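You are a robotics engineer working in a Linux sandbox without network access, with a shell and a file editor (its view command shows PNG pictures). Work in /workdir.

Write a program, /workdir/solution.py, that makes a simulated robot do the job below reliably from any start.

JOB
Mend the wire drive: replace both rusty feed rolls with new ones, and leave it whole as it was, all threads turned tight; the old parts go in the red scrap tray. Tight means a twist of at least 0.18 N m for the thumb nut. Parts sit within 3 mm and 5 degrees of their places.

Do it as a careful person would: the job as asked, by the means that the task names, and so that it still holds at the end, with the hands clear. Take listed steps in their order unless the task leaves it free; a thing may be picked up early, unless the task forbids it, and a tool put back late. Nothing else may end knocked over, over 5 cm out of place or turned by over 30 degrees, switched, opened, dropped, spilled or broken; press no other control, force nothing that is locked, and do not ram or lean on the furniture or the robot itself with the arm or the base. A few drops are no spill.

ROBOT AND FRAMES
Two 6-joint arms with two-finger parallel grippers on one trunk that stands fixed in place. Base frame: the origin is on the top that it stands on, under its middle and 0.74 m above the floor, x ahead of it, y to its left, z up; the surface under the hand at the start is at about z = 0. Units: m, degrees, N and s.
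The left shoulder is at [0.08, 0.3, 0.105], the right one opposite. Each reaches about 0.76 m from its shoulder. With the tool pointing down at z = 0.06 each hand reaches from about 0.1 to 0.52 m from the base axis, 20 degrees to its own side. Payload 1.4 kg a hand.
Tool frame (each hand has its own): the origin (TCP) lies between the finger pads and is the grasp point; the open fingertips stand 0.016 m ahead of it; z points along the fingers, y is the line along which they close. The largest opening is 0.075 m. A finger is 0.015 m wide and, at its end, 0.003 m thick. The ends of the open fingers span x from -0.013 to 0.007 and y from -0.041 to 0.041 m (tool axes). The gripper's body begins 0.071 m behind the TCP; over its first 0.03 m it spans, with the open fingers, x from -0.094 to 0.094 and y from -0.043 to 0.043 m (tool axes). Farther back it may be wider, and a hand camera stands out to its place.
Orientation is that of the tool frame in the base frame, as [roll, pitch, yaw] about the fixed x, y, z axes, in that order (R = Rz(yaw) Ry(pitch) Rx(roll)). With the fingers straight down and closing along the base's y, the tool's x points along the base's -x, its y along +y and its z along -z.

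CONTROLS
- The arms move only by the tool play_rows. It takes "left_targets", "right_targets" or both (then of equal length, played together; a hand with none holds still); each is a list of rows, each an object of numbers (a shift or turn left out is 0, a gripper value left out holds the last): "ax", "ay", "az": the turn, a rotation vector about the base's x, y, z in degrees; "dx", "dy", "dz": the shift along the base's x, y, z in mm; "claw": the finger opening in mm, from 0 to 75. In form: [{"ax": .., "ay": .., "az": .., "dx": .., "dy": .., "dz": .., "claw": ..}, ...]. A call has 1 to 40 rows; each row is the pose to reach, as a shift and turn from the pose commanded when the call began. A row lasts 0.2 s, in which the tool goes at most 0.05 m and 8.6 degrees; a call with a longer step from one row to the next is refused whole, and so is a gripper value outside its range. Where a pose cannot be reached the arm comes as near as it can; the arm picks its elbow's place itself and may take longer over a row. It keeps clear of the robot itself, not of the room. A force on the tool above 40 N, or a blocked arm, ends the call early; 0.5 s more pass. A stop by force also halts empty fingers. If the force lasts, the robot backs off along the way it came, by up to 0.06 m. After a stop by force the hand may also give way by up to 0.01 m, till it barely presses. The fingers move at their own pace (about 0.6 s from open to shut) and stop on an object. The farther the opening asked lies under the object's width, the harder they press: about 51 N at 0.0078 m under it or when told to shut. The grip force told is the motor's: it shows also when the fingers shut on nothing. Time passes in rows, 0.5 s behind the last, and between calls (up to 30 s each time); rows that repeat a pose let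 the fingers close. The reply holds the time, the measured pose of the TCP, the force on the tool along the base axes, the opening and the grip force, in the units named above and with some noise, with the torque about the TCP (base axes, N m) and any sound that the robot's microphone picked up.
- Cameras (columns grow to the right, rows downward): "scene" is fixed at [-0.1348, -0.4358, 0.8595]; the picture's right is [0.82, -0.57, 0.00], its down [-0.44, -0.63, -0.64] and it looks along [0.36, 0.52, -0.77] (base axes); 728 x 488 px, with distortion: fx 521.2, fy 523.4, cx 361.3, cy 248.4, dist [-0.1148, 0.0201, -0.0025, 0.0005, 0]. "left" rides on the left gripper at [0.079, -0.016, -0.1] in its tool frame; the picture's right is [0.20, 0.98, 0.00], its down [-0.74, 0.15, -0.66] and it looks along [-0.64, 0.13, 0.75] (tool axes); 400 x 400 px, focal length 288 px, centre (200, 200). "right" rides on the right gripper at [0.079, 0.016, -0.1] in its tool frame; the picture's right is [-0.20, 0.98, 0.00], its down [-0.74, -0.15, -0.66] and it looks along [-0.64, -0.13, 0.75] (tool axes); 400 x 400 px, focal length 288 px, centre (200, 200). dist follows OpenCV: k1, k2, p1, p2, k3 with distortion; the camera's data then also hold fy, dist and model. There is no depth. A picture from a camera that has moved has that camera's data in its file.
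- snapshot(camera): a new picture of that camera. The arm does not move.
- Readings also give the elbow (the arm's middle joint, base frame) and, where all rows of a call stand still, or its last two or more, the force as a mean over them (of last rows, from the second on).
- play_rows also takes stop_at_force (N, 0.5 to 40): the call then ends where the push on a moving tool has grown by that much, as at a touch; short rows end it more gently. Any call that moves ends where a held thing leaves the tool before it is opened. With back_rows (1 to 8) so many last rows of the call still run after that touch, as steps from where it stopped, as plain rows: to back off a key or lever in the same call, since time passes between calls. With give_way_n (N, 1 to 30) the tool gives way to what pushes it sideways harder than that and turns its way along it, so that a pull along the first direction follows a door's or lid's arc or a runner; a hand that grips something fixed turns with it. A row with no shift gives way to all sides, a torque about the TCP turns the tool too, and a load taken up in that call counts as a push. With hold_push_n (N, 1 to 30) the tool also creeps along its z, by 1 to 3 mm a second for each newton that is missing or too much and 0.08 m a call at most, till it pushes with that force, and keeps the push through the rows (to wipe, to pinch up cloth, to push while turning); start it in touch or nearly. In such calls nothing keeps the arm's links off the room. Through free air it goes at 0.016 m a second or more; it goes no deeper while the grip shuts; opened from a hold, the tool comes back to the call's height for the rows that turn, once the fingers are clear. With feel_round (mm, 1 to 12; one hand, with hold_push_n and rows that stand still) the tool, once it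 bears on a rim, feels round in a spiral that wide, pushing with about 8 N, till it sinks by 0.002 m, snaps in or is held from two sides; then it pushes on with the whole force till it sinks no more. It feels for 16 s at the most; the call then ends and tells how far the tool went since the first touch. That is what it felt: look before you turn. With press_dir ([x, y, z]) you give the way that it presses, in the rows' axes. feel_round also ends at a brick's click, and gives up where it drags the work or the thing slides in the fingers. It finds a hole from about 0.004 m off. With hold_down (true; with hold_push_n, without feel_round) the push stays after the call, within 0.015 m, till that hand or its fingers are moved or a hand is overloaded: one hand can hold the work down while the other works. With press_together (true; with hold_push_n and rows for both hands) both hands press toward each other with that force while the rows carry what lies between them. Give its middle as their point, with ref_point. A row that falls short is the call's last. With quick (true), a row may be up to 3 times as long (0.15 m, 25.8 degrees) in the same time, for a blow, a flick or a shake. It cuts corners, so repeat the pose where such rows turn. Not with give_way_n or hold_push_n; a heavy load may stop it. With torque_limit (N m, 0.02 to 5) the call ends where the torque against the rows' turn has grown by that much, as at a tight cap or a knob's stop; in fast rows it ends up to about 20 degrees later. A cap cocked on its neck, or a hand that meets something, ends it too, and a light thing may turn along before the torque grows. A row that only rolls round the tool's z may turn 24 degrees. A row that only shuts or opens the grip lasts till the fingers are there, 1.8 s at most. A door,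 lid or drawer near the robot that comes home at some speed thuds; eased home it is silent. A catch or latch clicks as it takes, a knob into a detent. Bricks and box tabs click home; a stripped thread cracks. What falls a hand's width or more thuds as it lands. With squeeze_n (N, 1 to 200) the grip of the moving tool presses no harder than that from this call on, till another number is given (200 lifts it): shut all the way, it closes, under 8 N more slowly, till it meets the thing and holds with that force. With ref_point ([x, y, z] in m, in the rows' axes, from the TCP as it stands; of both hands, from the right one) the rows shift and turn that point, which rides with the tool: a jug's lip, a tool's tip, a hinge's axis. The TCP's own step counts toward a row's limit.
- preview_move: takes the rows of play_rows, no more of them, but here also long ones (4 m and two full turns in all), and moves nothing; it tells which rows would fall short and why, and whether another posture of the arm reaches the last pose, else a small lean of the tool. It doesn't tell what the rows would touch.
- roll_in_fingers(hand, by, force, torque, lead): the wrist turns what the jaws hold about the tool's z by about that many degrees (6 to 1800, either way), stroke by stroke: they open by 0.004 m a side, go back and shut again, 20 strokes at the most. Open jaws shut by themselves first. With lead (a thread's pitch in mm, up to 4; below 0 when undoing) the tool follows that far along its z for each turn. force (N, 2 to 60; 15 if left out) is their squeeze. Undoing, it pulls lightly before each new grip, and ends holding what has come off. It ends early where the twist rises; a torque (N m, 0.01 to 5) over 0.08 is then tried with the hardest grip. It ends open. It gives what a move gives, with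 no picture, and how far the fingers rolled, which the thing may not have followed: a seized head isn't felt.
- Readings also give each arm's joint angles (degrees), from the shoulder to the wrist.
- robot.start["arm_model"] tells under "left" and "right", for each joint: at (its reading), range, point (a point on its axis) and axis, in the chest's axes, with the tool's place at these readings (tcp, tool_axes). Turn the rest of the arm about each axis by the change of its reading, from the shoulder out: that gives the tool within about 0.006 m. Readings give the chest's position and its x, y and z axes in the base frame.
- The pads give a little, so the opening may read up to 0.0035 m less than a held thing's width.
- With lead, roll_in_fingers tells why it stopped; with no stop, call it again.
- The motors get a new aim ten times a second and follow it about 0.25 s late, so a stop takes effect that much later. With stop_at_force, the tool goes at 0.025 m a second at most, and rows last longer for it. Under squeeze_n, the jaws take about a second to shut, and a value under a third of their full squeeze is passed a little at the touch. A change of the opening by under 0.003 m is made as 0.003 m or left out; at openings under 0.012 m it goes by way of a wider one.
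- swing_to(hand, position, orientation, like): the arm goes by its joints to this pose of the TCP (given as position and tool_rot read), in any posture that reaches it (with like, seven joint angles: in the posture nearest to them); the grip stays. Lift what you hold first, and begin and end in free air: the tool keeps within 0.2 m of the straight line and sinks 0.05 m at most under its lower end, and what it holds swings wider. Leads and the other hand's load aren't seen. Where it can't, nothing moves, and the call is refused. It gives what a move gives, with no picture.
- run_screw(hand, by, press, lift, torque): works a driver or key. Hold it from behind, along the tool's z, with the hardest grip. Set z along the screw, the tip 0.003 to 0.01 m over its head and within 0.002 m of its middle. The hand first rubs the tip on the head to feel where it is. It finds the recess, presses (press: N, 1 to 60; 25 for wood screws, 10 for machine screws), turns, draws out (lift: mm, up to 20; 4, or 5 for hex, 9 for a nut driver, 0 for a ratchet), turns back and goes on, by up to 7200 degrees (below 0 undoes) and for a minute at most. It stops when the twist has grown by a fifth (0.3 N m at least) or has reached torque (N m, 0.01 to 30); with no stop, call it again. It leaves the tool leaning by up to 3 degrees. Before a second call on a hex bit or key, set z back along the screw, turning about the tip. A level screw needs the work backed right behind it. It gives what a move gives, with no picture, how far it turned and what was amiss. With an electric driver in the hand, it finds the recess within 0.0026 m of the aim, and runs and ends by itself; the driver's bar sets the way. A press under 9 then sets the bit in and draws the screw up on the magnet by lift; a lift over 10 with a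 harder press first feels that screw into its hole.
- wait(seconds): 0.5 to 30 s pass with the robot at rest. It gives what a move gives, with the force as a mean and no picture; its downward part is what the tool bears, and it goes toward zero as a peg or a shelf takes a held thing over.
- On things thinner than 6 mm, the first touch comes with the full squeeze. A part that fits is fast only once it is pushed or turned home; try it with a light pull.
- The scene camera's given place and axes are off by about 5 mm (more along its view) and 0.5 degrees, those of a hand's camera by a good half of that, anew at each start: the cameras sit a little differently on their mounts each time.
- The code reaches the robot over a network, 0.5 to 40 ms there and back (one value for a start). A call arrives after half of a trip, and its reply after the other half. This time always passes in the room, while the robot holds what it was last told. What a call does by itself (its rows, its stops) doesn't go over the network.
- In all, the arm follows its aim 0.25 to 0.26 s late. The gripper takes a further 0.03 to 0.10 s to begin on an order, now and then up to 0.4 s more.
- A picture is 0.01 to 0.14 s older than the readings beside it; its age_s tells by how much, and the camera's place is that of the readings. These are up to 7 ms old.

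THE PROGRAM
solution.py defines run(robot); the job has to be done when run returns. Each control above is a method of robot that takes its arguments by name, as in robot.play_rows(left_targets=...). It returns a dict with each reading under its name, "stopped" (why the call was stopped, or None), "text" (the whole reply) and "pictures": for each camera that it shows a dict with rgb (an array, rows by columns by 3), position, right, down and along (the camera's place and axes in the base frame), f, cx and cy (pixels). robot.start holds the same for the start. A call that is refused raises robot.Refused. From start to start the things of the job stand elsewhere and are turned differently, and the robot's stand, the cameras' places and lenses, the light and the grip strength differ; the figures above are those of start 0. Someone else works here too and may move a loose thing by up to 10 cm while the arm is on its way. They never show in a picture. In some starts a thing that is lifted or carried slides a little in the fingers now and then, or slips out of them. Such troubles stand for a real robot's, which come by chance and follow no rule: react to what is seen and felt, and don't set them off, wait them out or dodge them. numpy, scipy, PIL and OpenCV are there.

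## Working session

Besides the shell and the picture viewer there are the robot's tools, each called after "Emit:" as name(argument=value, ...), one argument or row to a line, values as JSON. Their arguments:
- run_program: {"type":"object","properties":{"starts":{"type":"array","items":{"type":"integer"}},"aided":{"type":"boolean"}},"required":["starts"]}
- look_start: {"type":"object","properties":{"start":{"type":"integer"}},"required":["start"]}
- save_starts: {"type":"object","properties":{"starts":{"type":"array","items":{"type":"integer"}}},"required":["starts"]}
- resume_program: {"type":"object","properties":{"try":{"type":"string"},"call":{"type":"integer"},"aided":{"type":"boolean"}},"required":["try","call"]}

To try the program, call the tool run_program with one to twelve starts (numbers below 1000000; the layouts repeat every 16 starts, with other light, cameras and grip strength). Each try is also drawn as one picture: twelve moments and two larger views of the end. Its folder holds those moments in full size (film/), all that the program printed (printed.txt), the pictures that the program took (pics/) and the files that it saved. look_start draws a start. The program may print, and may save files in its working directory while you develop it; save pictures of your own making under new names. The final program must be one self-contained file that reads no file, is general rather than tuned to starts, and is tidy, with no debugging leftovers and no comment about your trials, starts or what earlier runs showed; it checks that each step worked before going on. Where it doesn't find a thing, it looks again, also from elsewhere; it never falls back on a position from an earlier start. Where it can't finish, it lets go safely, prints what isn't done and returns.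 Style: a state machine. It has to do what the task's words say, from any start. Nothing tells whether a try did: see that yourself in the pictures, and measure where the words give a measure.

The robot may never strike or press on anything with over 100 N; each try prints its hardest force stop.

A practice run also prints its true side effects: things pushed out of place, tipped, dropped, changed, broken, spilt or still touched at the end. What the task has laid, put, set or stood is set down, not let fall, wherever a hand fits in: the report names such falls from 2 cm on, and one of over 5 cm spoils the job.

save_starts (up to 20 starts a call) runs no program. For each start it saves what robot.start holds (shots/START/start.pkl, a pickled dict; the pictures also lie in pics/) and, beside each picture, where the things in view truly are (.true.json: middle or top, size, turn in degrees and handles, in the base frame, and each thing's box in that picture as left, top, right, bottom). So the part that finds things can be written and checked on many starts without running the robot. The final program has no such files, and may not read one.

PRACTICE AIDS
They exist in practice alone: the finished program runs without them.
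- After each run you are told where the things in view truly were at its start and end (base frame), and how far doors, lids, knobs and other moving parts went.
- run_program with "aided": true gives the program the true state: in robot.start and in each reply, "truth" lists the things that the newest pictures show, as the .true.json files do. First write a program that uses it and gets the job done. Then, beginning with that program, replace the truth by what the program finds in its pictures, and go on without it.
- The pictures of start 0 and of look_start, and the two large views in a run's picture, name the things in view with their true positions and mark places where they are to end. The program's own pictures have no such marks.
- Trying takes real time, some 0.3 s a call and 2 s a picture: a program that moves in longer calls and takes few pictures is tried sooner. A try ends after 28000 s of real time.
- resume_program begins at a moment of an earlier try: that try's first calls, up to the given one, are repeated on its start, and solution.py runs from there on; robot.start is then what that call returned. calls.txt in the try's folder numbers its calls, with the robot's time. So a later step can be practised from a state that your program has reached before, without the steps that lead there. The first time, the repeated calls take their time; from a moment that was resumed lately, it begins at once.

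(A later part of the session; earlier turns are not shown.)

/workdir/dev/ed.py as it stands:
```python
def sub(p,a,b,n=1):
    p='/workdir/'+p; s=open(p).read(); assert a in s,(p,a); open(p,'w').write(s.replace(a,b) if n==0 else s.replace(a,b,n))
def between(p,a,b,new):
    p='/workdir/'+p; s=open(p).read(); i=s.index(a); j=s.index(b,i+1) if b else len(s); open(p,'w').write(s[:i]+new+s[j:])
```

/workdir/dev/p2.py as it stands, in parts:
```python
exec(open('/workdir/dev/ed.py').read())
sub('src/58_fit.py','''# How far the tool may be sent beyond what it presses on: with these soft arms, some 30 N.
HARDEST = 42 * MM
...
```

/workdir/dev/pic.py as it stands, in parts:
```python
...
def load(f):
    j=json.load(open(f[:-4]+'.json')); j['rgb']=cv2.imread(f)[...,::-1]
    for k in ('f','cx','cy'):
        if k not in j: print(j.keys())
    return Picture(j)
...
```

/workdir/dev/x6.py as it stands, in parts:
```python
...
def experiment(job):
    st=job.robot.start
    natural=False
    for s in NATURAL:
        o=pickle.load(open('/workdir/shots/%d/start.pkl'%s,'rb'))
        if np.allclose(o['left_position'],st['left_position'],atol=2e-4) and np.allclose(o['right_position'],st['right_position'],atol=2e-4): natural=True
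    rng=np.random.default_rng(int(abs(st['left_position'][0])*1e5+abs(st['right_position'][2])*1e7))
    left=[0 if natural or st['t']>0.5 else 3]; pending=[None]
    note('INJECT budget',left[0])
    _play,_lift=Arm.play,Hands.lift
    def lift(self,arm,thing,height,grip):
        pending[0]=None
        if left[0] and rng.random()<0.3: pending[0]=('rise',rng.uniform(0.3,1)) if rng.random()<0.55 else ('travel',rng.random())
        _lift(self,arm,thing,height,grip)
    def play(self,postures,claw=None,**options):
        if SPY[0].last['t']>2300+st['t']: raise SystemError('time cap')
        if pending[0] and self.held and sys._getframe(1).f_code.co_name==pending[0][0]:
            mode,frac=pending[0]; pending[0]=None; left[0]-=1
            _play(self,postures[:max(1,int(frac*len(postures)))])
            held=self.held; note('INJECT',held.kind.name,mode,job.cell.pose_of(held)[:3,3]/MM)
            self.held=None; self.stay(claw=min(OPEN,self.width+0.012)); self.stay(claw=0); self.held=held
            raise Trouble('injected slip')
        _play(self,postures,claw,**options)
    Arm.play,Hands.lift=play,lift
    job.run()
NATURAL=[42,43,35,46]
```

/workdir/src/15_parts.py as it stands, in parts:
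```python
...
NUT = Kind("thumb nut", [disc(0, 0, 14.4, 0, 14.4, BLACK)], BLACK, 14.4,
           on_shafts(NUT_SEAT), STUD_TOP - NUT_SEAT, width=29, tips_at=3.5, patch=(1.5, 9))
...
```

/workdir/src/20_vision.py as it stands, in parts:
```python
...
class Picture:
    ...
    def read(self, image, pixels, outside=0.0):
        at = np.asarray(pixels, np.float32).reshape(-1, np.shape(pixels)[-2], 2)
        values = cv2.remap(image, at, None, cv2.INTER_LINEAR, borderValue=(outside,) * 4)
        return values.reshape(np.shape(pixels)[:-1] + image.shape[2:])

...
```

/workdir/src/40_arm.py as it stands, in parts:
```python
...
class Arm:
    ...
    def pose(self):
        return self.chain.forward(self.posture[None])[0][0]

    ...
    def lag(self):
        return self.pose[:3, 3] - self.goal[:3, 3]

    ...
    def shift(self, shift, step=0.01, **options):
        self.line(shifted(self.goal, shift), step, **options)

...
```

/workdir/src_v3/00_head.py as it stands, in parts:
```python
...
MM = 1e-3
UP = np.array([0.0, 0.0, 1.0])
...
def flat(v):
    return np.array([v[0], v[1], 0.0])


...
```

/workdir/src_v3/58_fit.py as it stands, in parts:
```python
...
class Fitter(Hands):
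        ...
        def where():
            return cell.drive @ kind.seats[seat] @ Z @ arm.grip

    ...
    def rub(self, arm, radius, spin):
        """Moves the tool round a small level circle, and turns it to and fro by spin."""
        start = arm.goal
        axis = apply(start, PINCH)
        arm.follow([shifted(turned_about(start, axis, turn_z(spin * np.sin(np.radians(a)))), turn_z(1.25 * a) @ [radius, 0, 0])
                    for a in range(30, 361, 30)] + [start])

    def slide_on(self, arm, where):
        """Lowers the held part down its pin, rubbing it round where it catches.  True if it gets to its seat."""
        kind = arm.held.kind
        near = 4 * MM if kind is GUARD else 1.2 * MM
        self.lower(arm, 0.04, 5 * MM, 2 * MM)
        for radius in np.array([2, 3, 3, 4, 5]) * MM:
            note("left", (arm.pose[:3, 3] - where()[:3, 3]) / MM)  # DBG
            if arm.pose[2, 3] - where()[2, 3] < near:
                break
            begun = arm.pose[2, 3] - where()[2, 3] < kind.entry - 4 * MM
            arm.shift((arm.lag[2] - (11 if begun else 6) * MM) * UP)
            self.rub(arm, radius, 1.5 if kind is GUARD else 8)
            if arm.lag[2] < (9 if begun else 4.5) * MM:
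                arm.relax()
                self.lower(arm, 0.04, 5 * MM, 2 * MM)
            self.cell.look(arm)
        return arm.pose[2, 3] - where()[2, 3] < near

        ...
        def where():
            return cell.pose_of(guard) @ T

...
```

```bash
cd /workdir; python3 - <<'E'
exec(open('dev/ed.py').read())
between('src/58_fit.py','''            if arm.pose[2, 3] - where()[2, 3] < near:
                break''','''            self.rub(arm, radius''','''            off = arm.pose[:3, 3] - where()[:3, 3]
            if off[2] < near:
                break
            begun = off[2] < kind.entry - 4 * MM
            arm.shift((arm.lag[2] - (11 if begun else 6) * MM) * UP - (0 if begun else 0.6) * flat(off))
''')
s=open('dev/x6.py').read()
s=s.replace("""    natural=False
    for s in NATURAL:
        o=pickle.load(open('/workdir/shots/%d/start.pkl'%s,'rb'))
        if np.allclose(o['left_position'],st['left_position'],atol=2e-4) and np.allclose(o['right_position'],st['right_position'],atol=2e-4): natural=True
""","    natural=False\n")
s=s.replace("if left[0] and rng.random()<0.3: pending[0]=('rise',rng.uniform(0.3,1)) if rng.random()<0.55 else ('travel',rng.random())","if left[0] and thing.kind is not NUT and rng.random()<0.45: pending[0]=('travel',rng.uniform(0.1,0.7))")
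s=s.replace("2300+","2000+").replace("NATURAL=[42,43,35,46]","")
open('dev/x7.py','w').write(s)
E
sed -n '/def slide_on/,/def put_on/p' src/58_fit.py; dev/mk.sh x7
```

```text
    def slide_on(self, arm, where):
        """Lowers the held part down its pin, rubbing it round where it catches.  True if it gets to its seat."""
        kind = arm.held.kind
        near = 4 * MM if kind is GUARD else 1.2 * MM
        self.lower(arm, 0.04, 5 * MM, 2 * MM)
        for radius in np.array([2, 3, 3, 4, 5]) * MM:
            note("left", (arm.pose[:3, 3] - where()[:3, 3]) / MM)  # DBG
            off = arm.pose[:3, 3] - where()[:3, 3]
            if off[2] < near:
                break
            begun = off[2] < kind.entry - 4 * MM
            arm.shift((arm.lag[2] - (11 if begun else 6) * MM) * UP - (0 if begun else 0.6) * flat(off))
            self.rub(arm, radius, 1.5 if kind is GUARD else 8)
            if arm.lag[2] < (9 if begun else 4.5) * MM:
                arm.relax()
                self.lower(arm, 0.04, 5 * MM, 2 * MM)
            self.cell.look(arm)
        return arm.pose[2, 3] - where()[2, 3] < near

    def put_on(self, arm, seat):
```

Emit:
run_program(
  starts=[164,165,166,167,168,169,170,171,172,173,174,178],
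  aided=true,
)

```text
start 164: the program ran to its end; ended at 1351 s after 870 calls; force stops 0; side effects: wd worn0 was dropped, not set down; picture: runs/032_start164/film.png
truly, at the start (base frame, m): new feed roll middle [0.213, -0.101, 0.006], turned 35.0 degrees; new feed roll middle [0.172, -0.007, 0.006], turned 85.0 degrees; roll guard middle [0.238, 0.05, 0.111], turned -90.0 degrees; scrap top [0.32, 0.35, 0.004], turned -90.0 degrees; red scrap tray middle [0.32, 0.35, 0.015], turned -90.0 degrees; peg board middle [0.25, -0.22, 0.01], turned -90.0 degrees; leaflet middle [0.55, -0.02, 0.133], turned -99.0 degrees
truly, at the end (base frame, m): roll guard middle [0.238, 0.05, 0.111], turned -90.0 degrees; rusty feed roll middle [0.308, 0.381, 0.01], turned 147.0 degrees; rusty feed roll middle [0.321, 0.321, 0.01], turned 31.0 degrees; scrap top [0.32, 0.35, 0.004], turned -90.0 degrees; red scrap tray middle [0.32, 0.35, 0.015], turned -90.0 degrees; peg board middle [0.25, -0.22, 0.01], turned -90.0 degrees
SCRAP_ROLL: injected slip
SCRAP_ROLL: stopped in row 7 (left hand): the arm was blocked (arm near the robot's body); the commanded pose is now the measured one
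SCRAP_ROLL: the left hand fell short on its way
SCRAP_ROLL: the rusty roll can't be made out
SCRAP_ROLL: the left hand fell short on its way
SCRAP_ROLL: the left hand fell short on its way
SCRAP_ROLL: injected slip
done: rusty rolls in the tray, 2 of 2
done: new rolls on their shafts, 2 of 2
done: thumb nuts tight, 2 of 2
done: guard clicked home, 1 of 1

start 165: the program ran to its end; ended at 446 s after 193 calls; force stops 0; side effects: none; picture: runs/032_start165/film.png
truly, at the start (base frame, m): new feed roll middle [0.274, -0.376, 0.006], turned -124.0 degrees; new feed roll middle [0.457, -0.363, 0.014], turned -132.0 degrees; thumb nut middle [0.304, -0.067, 0.111], turned -90.0 degrees; thumb nut middle [0.304, -0.133, 0.111], turned -90.0 degrees; roll guard middle [0.288, -0.1, 0.111], turned -90.0 degrees; rusty feed roll middle [0.304, -0.067, 0.096], turned -90.0 degrees; rusty feed roll middle [0.304, -0.133, 0.096], turned -90.0 degrees; scrap top [0.37, 0.2, 0.004], turned -90.0 degrees; peg board middle [0.409, -0.344, 0.01], turned -83.0 degrees; red scrap tray middle [0.37, 0.2, 0.015], turned -90.0 degrees; leaflet middle [0.609, 0.008, 0.133], turned -72.0 degrees
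truly, at the end (base frame, m): new feed roll middle [0.274, -0.376, 0.006], turned -124.0 degrees; new feed roll middle [0.295, -0.518, 0.006], turned -157.0 degrees; thumb nut middle [0.304, -0.067, 0.111], turned -90.0 degrees; thumb nut middle [0.304, -0.133, 0.111], turned -90.0 degrees; roll guard middle [0.427, -0.317, 0.036], turned -129.0 degrees; rusty feed roll middle [0.304, -0.067, 0.096], turned -90.0 degrees; rusty feed roll middle [0.304, -0.133, 0.096], turned -90.0 degrees; peg board middle [0.409, -0.344, 0.01], turned -82.0 degrees; red scrap tray middle [0.37, 0.2, 0.015], turned -90.0 degrees
GUARD_OFF: injected slip
CLEAR_DRIVE: the new roll can't be made out
CLEAR_DRIVE: the new roll can't be made out
CLEAR_DRIVE: no hand can get at the guard
CLEAR_DRIVE: no hand can get at the guard
CLEAR_DRIVE: no hand can get at the guard
CLEAR_DRIVE: no hand can get at the guard
CLEAR_DRIVE: no hand can get at the guard
CLEAR_DRIVE: no hand can get at the guard
NOT DONE: rusty rolls in the tray, 0 of 2
NOT DONE: new rolls on their shafts, 0 of 2
done: thumb nuts tight, 2 of 2
NOT DONE: guard clicked home, 0 of 1

start 166: the program ran to its end; ended at 1069 s after 716 calls; force stops 0; side effects: none; picture: runs/032_start166/film.png
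truly, at the start (base frame, m): new feed roll middle [0.21, -0.126, 0.006], turned -48.0 degrees; new feed roll middle [0.46, -0.191, 0.006], turned -32.0 degrees; thumb nut middle [0.304, -0.067, 0.111], turned -90.0 degrees; roll guard middle [0.288, -0.1, 0.111], turned -90.0 degrees; rusty feed roll middle [0.304, -0.067, 0.096], turned -90.0 degrees; rusty feed roll middle [0.304, -0.133, 0.096], turned -90.0 degrees; scrap top [0.37, 0.2, 0.004], turned -90.0 degrees; red scrap tray middle [0.37, 0.2, 0.015], turned -90.0 degrees; peg board middle [0.3, -0.37, 0.01], turned -90.0 degrees; leaflet middle [0.671, -0.204, 0.133], turned -86.0 degrees
truly, at the end (base frame, m): new feed roll middle [0.304, -0.133, 0.096], turned -97.0 degrees; new feed roll middle [0.304, -0.067, 0.096], turned -48.0 degrees; thumb nut middle [0.304, -0.067, 0.11], turned 38.0 degrees; roll guard middle [0.288, -0.1, 0.111], turned -90.0 degrees; rusty feed roll middle [0.37, 0.231, 0.01], turned -61.0 degrees; rusty feed roll middle [0.37, 0.17, 0.01], turned -109.0 degrees; scrap top [0.37, 0.2, 0.004], turned -90.0 degrees; peg board middle [0.3, -0.37, 0.01], turned -90.0 degrees; red scrap tray middle [0.37, 0.2, 0.015], turned -90.0 degrees
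NUT_OFF: the spot for the thumb nut is not free
INSPECT: the scrap is not as it was left
done: rusty rolls in the tray, 2 of 2
done: new rolls on their shafts, 2 of 2
done: thumb nuts tight, 2 of 2
done: guard clicked home, 1 of 1

start 167: the program ran to its end; ended at 663 s after 368 calls; force stops 0; side effects: none; picture: runs/032_start167/film.png
truly, at the start (base frame, m): new feed roll middle [0.236, -0.023, 0.006], turned 72.0 degrees; new feed roll middle [0.114, -0.113, 0.006], turned 166.0 degrees; roll guard middle [0.288, 0.1, 0.111], turned -90.0 degrees; scrap top [0.37, 0.4, 0.004], turned -90.0 degrees; red scrap tray middle [0.37, 0.4, 0.015], turned -90.0 degrees; peg board middle [0.3, -0.17, 0.01], turned -90.0 degrees; leaflet middle [0.622, 0.18, 0.133], turned -76.0 degrees
truly, at the end (base frame, m): new feed roll middle [0.264, 0.018, 0.01], turned 92.0 degrees; new feed roll middle [0.114, -0.113, 0.006], turned 166.0 degrees; thumb nut middle [0.164, 0.542, 0.009], turned -98.0 degrees; thumb nut middle [0.162, 0.066, 0.009], turned 105.0 degrees; roll guard middle [0.277, 0.392, 0.033], turned -97.0 degrees; rusty feed roll middle [0.368, 0.429, 0.01], turned -10.0 degrees; rusty feed roll middle [0.369, 0.369, 0.01], turned 30.0 degrees; scrap top [0.37, 0.4, 0.004], turned -90.0 degrees; red scrap tray middle [0.37, 0.4, 0.015], turned -90.0 degrees; peg board middle [0.3, -0.17, 0.01], turned -90.0 degrees
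GUARD_OFF: injected slip
ROLL_ON: injected slip
ROLL_ON: no hand can get at the new roll
ROLL_ON: no hand can get at the new roll
ROLL_ON: no hand can get at the new roll
ROLL_ON: no hand can get at the new roll
ROLL_ON: no hand can get at the new roll
ROLL_ON: no hand can get at the new roll
ROLL_ON: no hand can get at the new roll
done: rusty rolls in the tray, 2 of 2
NOT DONE: new rolls on their shafts, 0 of 2
NOT DONE: thumb nuts tight, 0 of 2
NOT DONE: guard clicked home, 0 of 1

start 168: the program ran to its end; ended at 1102 s after 529 calls; force stops 0; side effects: wd worn0 was dropped, not set down; picture: runs/032_start168/film.png
truly, at the start (base frame, m): new feed roll middle [0.297, -0.144, 0.006], turned -52.0 degrees; new feed roll middle [0.086, -0.119, 0.006], turned 172.0 degrees; roll guard middle [0.188, 0.0, 0.111], turned -90.0 degrees; scrap top [0.27, 0.3, 0.004], turned -90.0 degrees; red scrap tray middle [0.27, 0.3, 0.015], turned -90.0 degrees; peg board middle [0.2, -0.27, 0.01], turned -90.0 degrees; leaflet middle [0.552, 0.015, 0.133], turned -94.0 degrees
truly, at the end (base frame, m): new feed roll middle [0.297, -0.144, 0.006], turned -52.0 degrees; new feed roll middle [0.086, -0.119, 0.006], turned 172.0 degrees; thumb nut middle [0.398, 0.423, 0.009], turned -85.0 degrees; thumb nut middle [0.246, -0.498, 0.009], turned 46.0 degrees; roll guard middle [0.324, 0.545, 0.025], turned -8.0 degrees; rusty feed roll middle [0.144, 0.283, 0.006], turned 62.0 degrees; rusty feed roll middle [0.204, -0.033, 0.096], turned -90.0 degrees; scrap top [0.27, 0.3, 0.004], turned -90.0 degrees; red scrap tray middle [0.27, 0.3, 0.015], turned -90.0 degrees; peg board middle [0.2, -0.27, 0.01], turned -90.0 degrees
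SCRAP_ROLL: injected slip
SCRAP_ROLL: injected slip
FIND_PARTS: injected slip
SCRAP_ROLL: the left hand fell short on its way
RECOVER: the left hand fell short on its way
RECOVER: the left hand fell short on its way
RECOVER: the left hand fell short on its way
RECOVER: the left hand fell short on its way
RECOVER: the left hand fell short on its way
RECOVER: the left hand fell short on its way
RECOVER: the left hand fell short on its way
RECOVER: the left hand fell short on its way
GIVE_UP: the left hand fell short on its way
NOT DONE: rusty rolls in the tray, 0 of 2
NOT DONE: new rolls on their shafts, 0 of 2
NOT DONE: thumb nuts tight, 0 of 2
NOT DONE: guard clicked home, 0 of 1

start 169: the program ran to its end; ended at 1203 s after 794 calls; force stops 0; side effects: wd roll0 was dropped, not set down; wd worn0 was dropped, not set down; wd roll1 was dropped, not set down; picture: runs/032_start169/film.png
truly, at the start (base frame, m): new feed roll middle [0.363, -0.272, 0.006], turned 119.0 degrees; new feed roll middle [0.242, -0.208, 0.018], turned 42.0 degrees; roll guard middle [0.288, -0.05, 0.111], turned -90.0 degrees; rusty feed roll middle [0.304, -0.017, 0.096], turned -90.0 degrees; rusty feed roll middle [0.304, -0.083, 0.096], turned -90.0 degrees; scrap top [0.37, 0.25, 0.004], turned -90.0 degrees; red scrap tray middle [0.37, 0.25, 0.015], turned -90.0 degrees; peg board middle [0.189, -0.23, 0.01], turned -124.0 degrees; leaflet middle [0.642, -0.156, 0.133], turned -87.0 degrees
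truly, at the end (base frame, m): new feed roll middle [0.304, -0.083, 0.096], turned -137.0 degrees; new feed roll middle [0.304, -0.017, 0.096], turned -165.0 degrees; roll guard middle [0.288, -0.05, 0.111], turned -90.0 degrees; rusty feed roll middle [0.37, 0.279, 0.01], turned 20.0 degrees; rusty feed roll middle [0.366, 0.226, 0.01], turned -69.0 degrees; scrap top [0.37, 0.25, 0.004], turned -90.0 degrees; red scrap tray middle [0.37, 0.25, 0.015], turned -90.0 degrees; peg board middle [0.182, -0.234, 0.01], turned -126.0 degrees
SCRAP_ROLL: injected slip
ROLL_ON: injected slip
ROLL_ON: injected slip
done: rusty rolls in the tray, 2 of 2
done: new rolls on their shafts, 2 of 2
done: thumb nuts tight, 2 of 2
done: guard clicked home, 1 of 1

start 170: the program ran to its end; ended at 1367 s after 832 calls; force stops 0; side effects: wd worn0 was dropped, not set down; picture: runs/032_start170/film.png
truly, at the start (base frame, m): new feed roll middle [0.183, -0.173, 0.006], turned -104.0 degrees; new feed roll middle [0.427, -0.313, 0.006], turned 27.0 degrees; roll guard middle [0.288, -0.1, 0.111], turned -90.0 degrees; scrap top [0.37, 0.2, 0.004], turned -90.0 degrees; red scrap tray middle [0.37, 0.2, 0.015], turned -90.0 degrees; peg board middle [0.3, -0.37, 0.01], turned -90.0 degrees; leaflet middle [0.617, -0.047, 0.133], turned -93.0 degrees
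truly, at the end (base frame, m): roll guard middle [0.288, -0.1, 0.111], turned -90.0 degrees; rusty feed roll middle [0.375, 0.225, 0.01], turned -141.0 degrees; rusty feed roll middle [0.37, 0.171, 0.01], turned 144.0 degrees; scrap top [0.37, 0.2, 0.004], turned -90.0 degrees; peg board middle [0.3, -0.37, 0.01], turned -90.0 degrees; red scrap tray middle [0.37, 0.2, 0.015], turned -90.0 degrees
NUT_OFF: stopped in row 1 (right hand): the held thing left the tool; the commanded pose is now the measured one
SCRAP_ROLL: injected slip
SCRAP_ROLL: injected slip
SCRAP_ROLL: injected slip
done: rusty rolls in the tray, 2 of 2
done: new rolls on their shafts, 2 of 2
done: thumb nuts tight, 2 of 2
done: guard clicked home, 1 of 1

start 171: the program ran to its end; ended at 1460 s after 1053 calls; force stops 0; side effects: none; picture: runs/032_start171/film.png
truly, at the start (base frame, m): new feed roll middle [0.114, -0.105, 0.006], turned 7.0 degrees; new feed roll middle [0.336, 0.03, 0.006], turned -165.0 degrees; roll guard middle [0.188, 0.1, 0.111], turned -90.0 degrees; scrap top [0.27, 0.4, 0.004], turned -90.0 degrees; red scrap tray middle [0.27, 0.4, 0.015], turned -90.0 degrees; peg board middle [0.2, -0.17, 0.01], turned -90.0 degrees; leaflet middle [0.54, 0.025, 0.133], turned -82.0 degrees
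truly, at the end (base frame, m): new feed roll middle [0.336, 0.03, 0.006], turned -165.0 degrees; thumb nut middle [0.144, 0.561, 0.009], turned -70.0 degrees; thumb nut middle [0.223, 0.56, 0.009], turned -79.0 degrees; roll guard middle [0.32, 0.429, 0.033], turned -50.0 degrees; rusty feed roll middle [0.402, 0.539, 0.006], turned -20.0 degrees; rusty feed roll middle [0.204, 0.067, 0.096], turned -90.0 degrees; scrap top [0.27, 0.4, 0.004], turned -90.0 degrees; red scrap tray middle [0.27, 0.4, 0.015], turned -90.0 degrees; peg board middle [0.2, -0.17, 0.01], turned -90.0 degrees
GUARD_OFF: injected slip
CLEAR_DRIVE: injected slip
SCRAP_ROLL: the left hand fell short on its way
SCRAP_ROLL: the left hand fell short on its way
SCRAP_ROLL: injected slip
SCRAP_ROLL: stopped in row 9 (left hand): the held thing left the tool; the commanded pose is now the measured one
SCRAP_ROLL: the rusty roll can't be taken as it is needed
SCRAP_ROLL: the left hand fell short on its way
SCRAP_ROLL: the left arm can't follow that way
SCRAP_ROLL: the rusty roll can't be taken as it is needed
NOT DONE: rusty rolls in the tray, 0 of 2
NOT DONE: new rolls on their shafts, 0 of 2
NOT DONE: thumb nuts tight, 0 of 2
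NOT DONE: guard clicked home, 0 of 1

start 172: the program ran to its end; ended at 1014 s after 689 calls; force stops 0; side effects: none; picture: runs/032_start172/film.png
truly, at the start (base frame, m): new feed roll middle [0.221, -0.29, 0.006], turned 75.0 degrees; new feed roll middle [0.285, -0.234, 0.006], turned 87.0 degrees; roll guard middle [0.288, -0.1, 0.111], turned -90.0 degrees; scrap top [0.37, 0.2, 0.004], turned -90.0 degrees; red scrap tray middle [0.37, 0.2, 0.015], turned -90.0 degrees; peg board middle [0.3, -0.37, 0.01], turned -90.0 degrees; leaflet middle [0.656, -0.046, 0.133], turned -91.0 degrees
truly, at the end (base frame, m): roll guard middle [0.288, -0.1, 0.111], turned -90.0 degrees; rusty feed roll middle [0.369, 0.229, 0.01], turned -70.0 degrees; rusty feed roll middle [0.374, 0.167, 0.01], turned -69.0 degrees; scrap top [0.37, 0.2, 0.004], turned -90.0 degrees; peg board middle [0.3, -0.37, 0.01], turned -90.0 degrees; red scrap tray middle [0.37, 0.2, 0.015], turned -90.0 degrees
ROLL_ON: injected slip
done: rusty rolls in the tray, 2 of 2
done: new rolls on their shafts, 2 of 2
done: thumb nuts tight, 2 of 2
done: guard clicked home, 1 of 1

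start 173: the program ran to its end; ended at 2000 s after 888 calls; force stops 0; side effects: wd roll0 is still touched; wd worn0 was dropped, not set down; picture: runs/032_start173/film.png
truly, at the start (base frame, m): new feed roll middle [0.357, -0.3, 0.018], turned -49.0 degrees; new feed roll middle [0.393, -0.416, 0.006], turned -117.0 degrees; roll guard middle [0.288, -0.1, 0.111], turned -90.0 degrees; scrap top [0.37, 0.2, 0.004], turned -90.0 degrees; peg board middle [0.322, -0.291, 0.01], turned -130.0 degrees; red scrap tray middle [0.37, 0.2, 0.015], turned -90.0 degrees; leaflet middle [0.629, -0.021, 0.133], turned -88.0 degrees
truly, at the end (base frame, m): new feed roll middle [0.304, -0.067, 0.096], turned 39.0 degrees; new feed roll middle [0.392, -0.416, 0.006], turned -117.0 degrees; thumb nut middle [0.162, -0.56, 0.009], turned 40.0 degrees; thumb nut middle [0.153, -0.044, 0.009], turned -159.0 degrees; roll guard middle [0.263, -0.439, 0.033], turned 152.0 degrees; rusty feed roll middle [0.385, 0.215, 0.01], turned 96.0 degrees; rusty feed roll middle [0.378, 0.18, 0.017], turned -103.0 degrees; scrap top [0.372, 0.213, 0.004], turned -84.0 degrees; peg board middle [0.322, -0.291, 0.01], turned -130.0 degrees; red scrap tray middle [0.372, 0.213, 0.015], turned -84.0 degrees; leaflet middle [0.629, -0.021, 0.133], turned -88.0 degrees
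GUARD_OFF: injected slip
FIND_PARTS: the guard can't be made out
the new roll is nowhere to be seen
SCRAP_ROLL: injected slip
SCRAP_ROLL: injected slip
 line 2443, in run
    (globals().get('experiment') or Job.run)(job)
    ~~~~~~~~~~~~~~~~~~~~~~~~~~~~~~~~~~~~~~~~^^^^^
  File "solution.py", line 2468, in experiment
    job.run()
    ~~~~~~~^^
  File "solution.py", line 2171, in run
    self.state = getattr(self, self.state.name.lower())()
                 ~~~~~~~~~~~~~~~~~~~~~~~~~~~~~~~~~~~~~~^^
  File "solution.py", line 2306, in roll_on
    hands.put_on(hands.take(roll, hands.seating(NEW_ROLL, seat)), seat)
    ~~~~~~~~~~~~^^^^^^^^^^^^^^^^^^^^^^^^^^^^^^^^^^^^^^^^^^^^^^^^^^^^^^^
  File "solution.py", line 1996, in put_on
    if self.slide_on(arm, where):
       ~~~~~~~~~~~~~^^^^^^^^^^^^
  File "solution.py", line 1986, in slide_on
    self.lower(arm, 0.04, 5 * MM, 2 * MM)
    ~~~~~~~~~~^^^^^^^^^^^^^^^^^^^^^^^^^^^
  File "solution.py", line 1825, in lower
    arm.shift(-step * UP)
    ~~~~~~~~~^^^^^^^^^^^^
  File "solution.py", line 1062, in shift
    self.line(shifted(self.goal, shift), step, **options)
    ~~~~~~~~~^^^^^^^^^^^^^^^^^^^^^^^^^^^^^^^^^^^^^^^^^^^^
  File "solution.py", line 1059, in line
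    self.follow(between(self.goal, goal, step), **options)
    ~~~~~~~~~~~^^^^^^^^^^^^^^^^^^^^^^^^^^^^^^^^^^^^^^^^^^^
  File "solution.py", line 1056, in follow
    self.play(postures, **options)
    ~~~~~~~~~^^^^^^^^^^^^^^^^^^^^^
  File "solution.py", line 2459, in play
    if SPY[0].last['t']>2000+st['t']: raise SystemError('time cap')
                                      ^^^^^^^^^^^^^^^^^^^^^^^^^^^^^
SystemError: time cap

start 174: the program ran to its end; ended at 1195 s after 767 calls; force stops 0; side effects: wd worn1 was dropped, not set down; wd worn0 was dropped, not set down; picture: runs/032_start174/film.png
truly, at the start (base frame, m): new feed roll middle [0.185, -0.064, 0.006], turned -102.0 degrees; new feed roll middle [0.335, -0.149, 0.006], turned 142.0 degrees; roll guard middle [0.288, 0.0, 0.111], turned -90.0 degrees; rusty feed roll middle [0.304, 0.033, 0.096], turned -90.0 degrees; rusty feed roll middle [0.304, -0.033, 0.096], turned -90.0 degrees; scrap top [0.37, 0.3, 0.004], turned -90.0 degrees; red scrap tray middle [0.37, 0.3, 0.015], turned -90.0 degrees; peg board middle [0.3, -0.27, 0.01], turned -90.0 degrees; leaflet middle [0.622, -0.102, 0.133], turned -83.0 degrees
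truly, at the end (base frame, m): new feed roll middle [0.304, -0.033, 0.096], turned 124.0 degrees; roll guard middle [0.288, 0.0, 0.111], turned -90.0 degrees; rusty feed roll middle [0.371, 0.307, 0.01], turned -63.0 degrees; rusty feed roll middle [0.368, 0.267, 0.016], turned -94.0 degrees; scrap top [0.37, 0.3, 0.004], turned -90.0 degrees; red scrap tray middle [0.37, 0.3, 0.015], turned -90.0 degrees; peg board middle [0.3, -0.27, 0.01], turned -90.0 degrees
SCRAP_ROLL: injected slip
SCRAP_ROLL: injected slip
SCRAP_ROLL: injected slip
ROLL_ON: the new roll is not where it was
done: rusty rolls in the tray, 2 of 2
done: new rolls on their shafts, 2 of 2
done: thumb nuts tight, 2 of 2
done: guard clicked home, 1 of 1

start 178: the program ran to its end; ended at 1372 s after 838 calls; force stops 0; side effects: none; picture: runs/032_start178/film.png
truly, at the start (base frame, m): new feed roll middle [0.278, -0.081, 0.013], turned -5.0 degrees; new feed roll middle [0.101, 0.072, 0.006], turned 56.0 degrees; roll guard middle [0.188, 0.05, 0.111], turned -90.0 degrees; rusty feed roll middle [0.204, 0.083, 0.096], turned -90.0 degrees; rusty feed roll middle [0.204, 0.017, 0.096], turned -90.0 degrees; scrap top [0.27, 0.35, 0.004], turned -90.0 degrees; red scrap tray middle [0.27, 0.35, 0.015], turned -90.0 degrees; peg board middle [0.278, -0.174, 0.01], turned -67.0 degrees; leaflet middle [0.554, 0.157, 0.133], turned -88.0 degrees
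truly, at the end (base frame, m): new feed roll middle [0.204, 0.017, 0.096], turned 134.0 degrees; new feed roll middle [0.204, 0.083, 0.096], turned -20.0 degrees; roll guard middle [0.188, 0.05, 0.111], turned -90.0 degrees; rusty feed roll middle [0.269, 0.387, 0.01], turned 60.0 degrees; rusty feed roll middle [0.269, 0.32, 0.01], turned 0.0 degrees; scrap top [0.27, 0.35, 0.004], turned -90.0 degrees; red scrap tray middle [0.27, 0.35, 0.015], turned -90.0 degrees; peg board middle [0.278, -0.174, 0.01], turned -67.0 degrees
GUARD_ON: injected slip
GUARD_ON: injected slip
GUARD_ON: the guard can't be made out
GUARD_ON: injected slip
GUARD_ON: the guard can't be made out
GUARD_ON: the guard is not where it was
done: rusty rolls in the tray, 2 of 2
done: new rolls on their shafts, 2 of 2
done: thumb nuts tight, 2 of 2
done: guard clicked home, 1 of 1
```

```bash
cd /workdir && ls && wc -l src/* && cat dev/final.py && cat dev/mk.sh && cat dev/x7.py
```

```text
dev
pics
runs
shots
solution.py
src
src_v1
src_v2
src_v3
start0
   108 src/00_head.py
   117 src/10_solids.py
    96 src/15_parts.py
   324 src/20_vision.py
   121 src/25_fallen.py
   125 src/30_hand.py
   285 src/40_arm.py
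    85 src/45_plan.py
   261 src/50_world.py
   401 src/55_hands.py
   203 src/58_fit.py
   247 src/60_job.py
  2373 total
"""Builds the clean solution.py"""
import glob,re,ast
text=''.join(open(f).read() for f in sorted(glob.glob('/workdir/src/[0-9]*.py')))
text='\n'.join(l for l in text.split('\n') if not l.endswith('# DBG')).rstrip('\n')+'\n'
text=re.sub(r'\n{4,}','\n\n\n',text)
ast.parse(text)
assert not re.search(r'\b(note|keep|checkpoint|against_truth|mmdeg|nut_truth)\(|FITS|truth',text)
open('/workdir/solution.py','w').write(text)
print(len(text.split('\n')),'lines; longest',max(map(len,text.split('\n'))))
#!/bin/bash
cd /workdir; cat src/[0-9]*.py dev/dbg.py ${1:+dev/$1.py} > solution.py; python3 -c "import ast;ast.parse(open('/workdir/solution.py').read())"
import sys
def experiment(job):
    st=job.robot.start
    natural=False
    rng=np.random.default_rng(int(abs(st['left_position'][0])*1e5+abs(st['right_position'][2])*1e7))
    left=[0 if natural or st['t']>0.5 else 3]; pending=[None]
    note('INJECT budget',left[0])
    _play,_lift=Arm.play,Hands.lift
    def lift(self,arm,thing,height,grip):
        pending[0]=None
        if left[0] and thing.kind is not NUT and rng.random()<0.45: pending[0]=('travel',rng.uniform(0.1,0.7))
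        _lift(self,arm,thing,height,grip)
    def play(self,postures,claw=None,**options):
        if SPY[0].last['t']>2000+st['t']: raise SystemError('time cap')
        if pending[0] and self.held and sys._getframe(1).f_code.co_name==pending[0][0]:
            mode,frac=pending[0]; pending[0]=None; left[0]-=1
            _play(self,postures[:max(1,int(frac*len(postures)))])
            held=self.held; note('INJECT',held.kind.name,mode,job.cell.pose_of(held)[:3,3]/MM)
            self.held=None; self.stay(claw=min(OPEN,self.width+0.012)); self.stay(claw=0); self.held=held
            raise Trouble('injected slip')
        _play(self,postures,claw,**options)
    Arm.play,Hands.lift=play,lift
    job.run()
```

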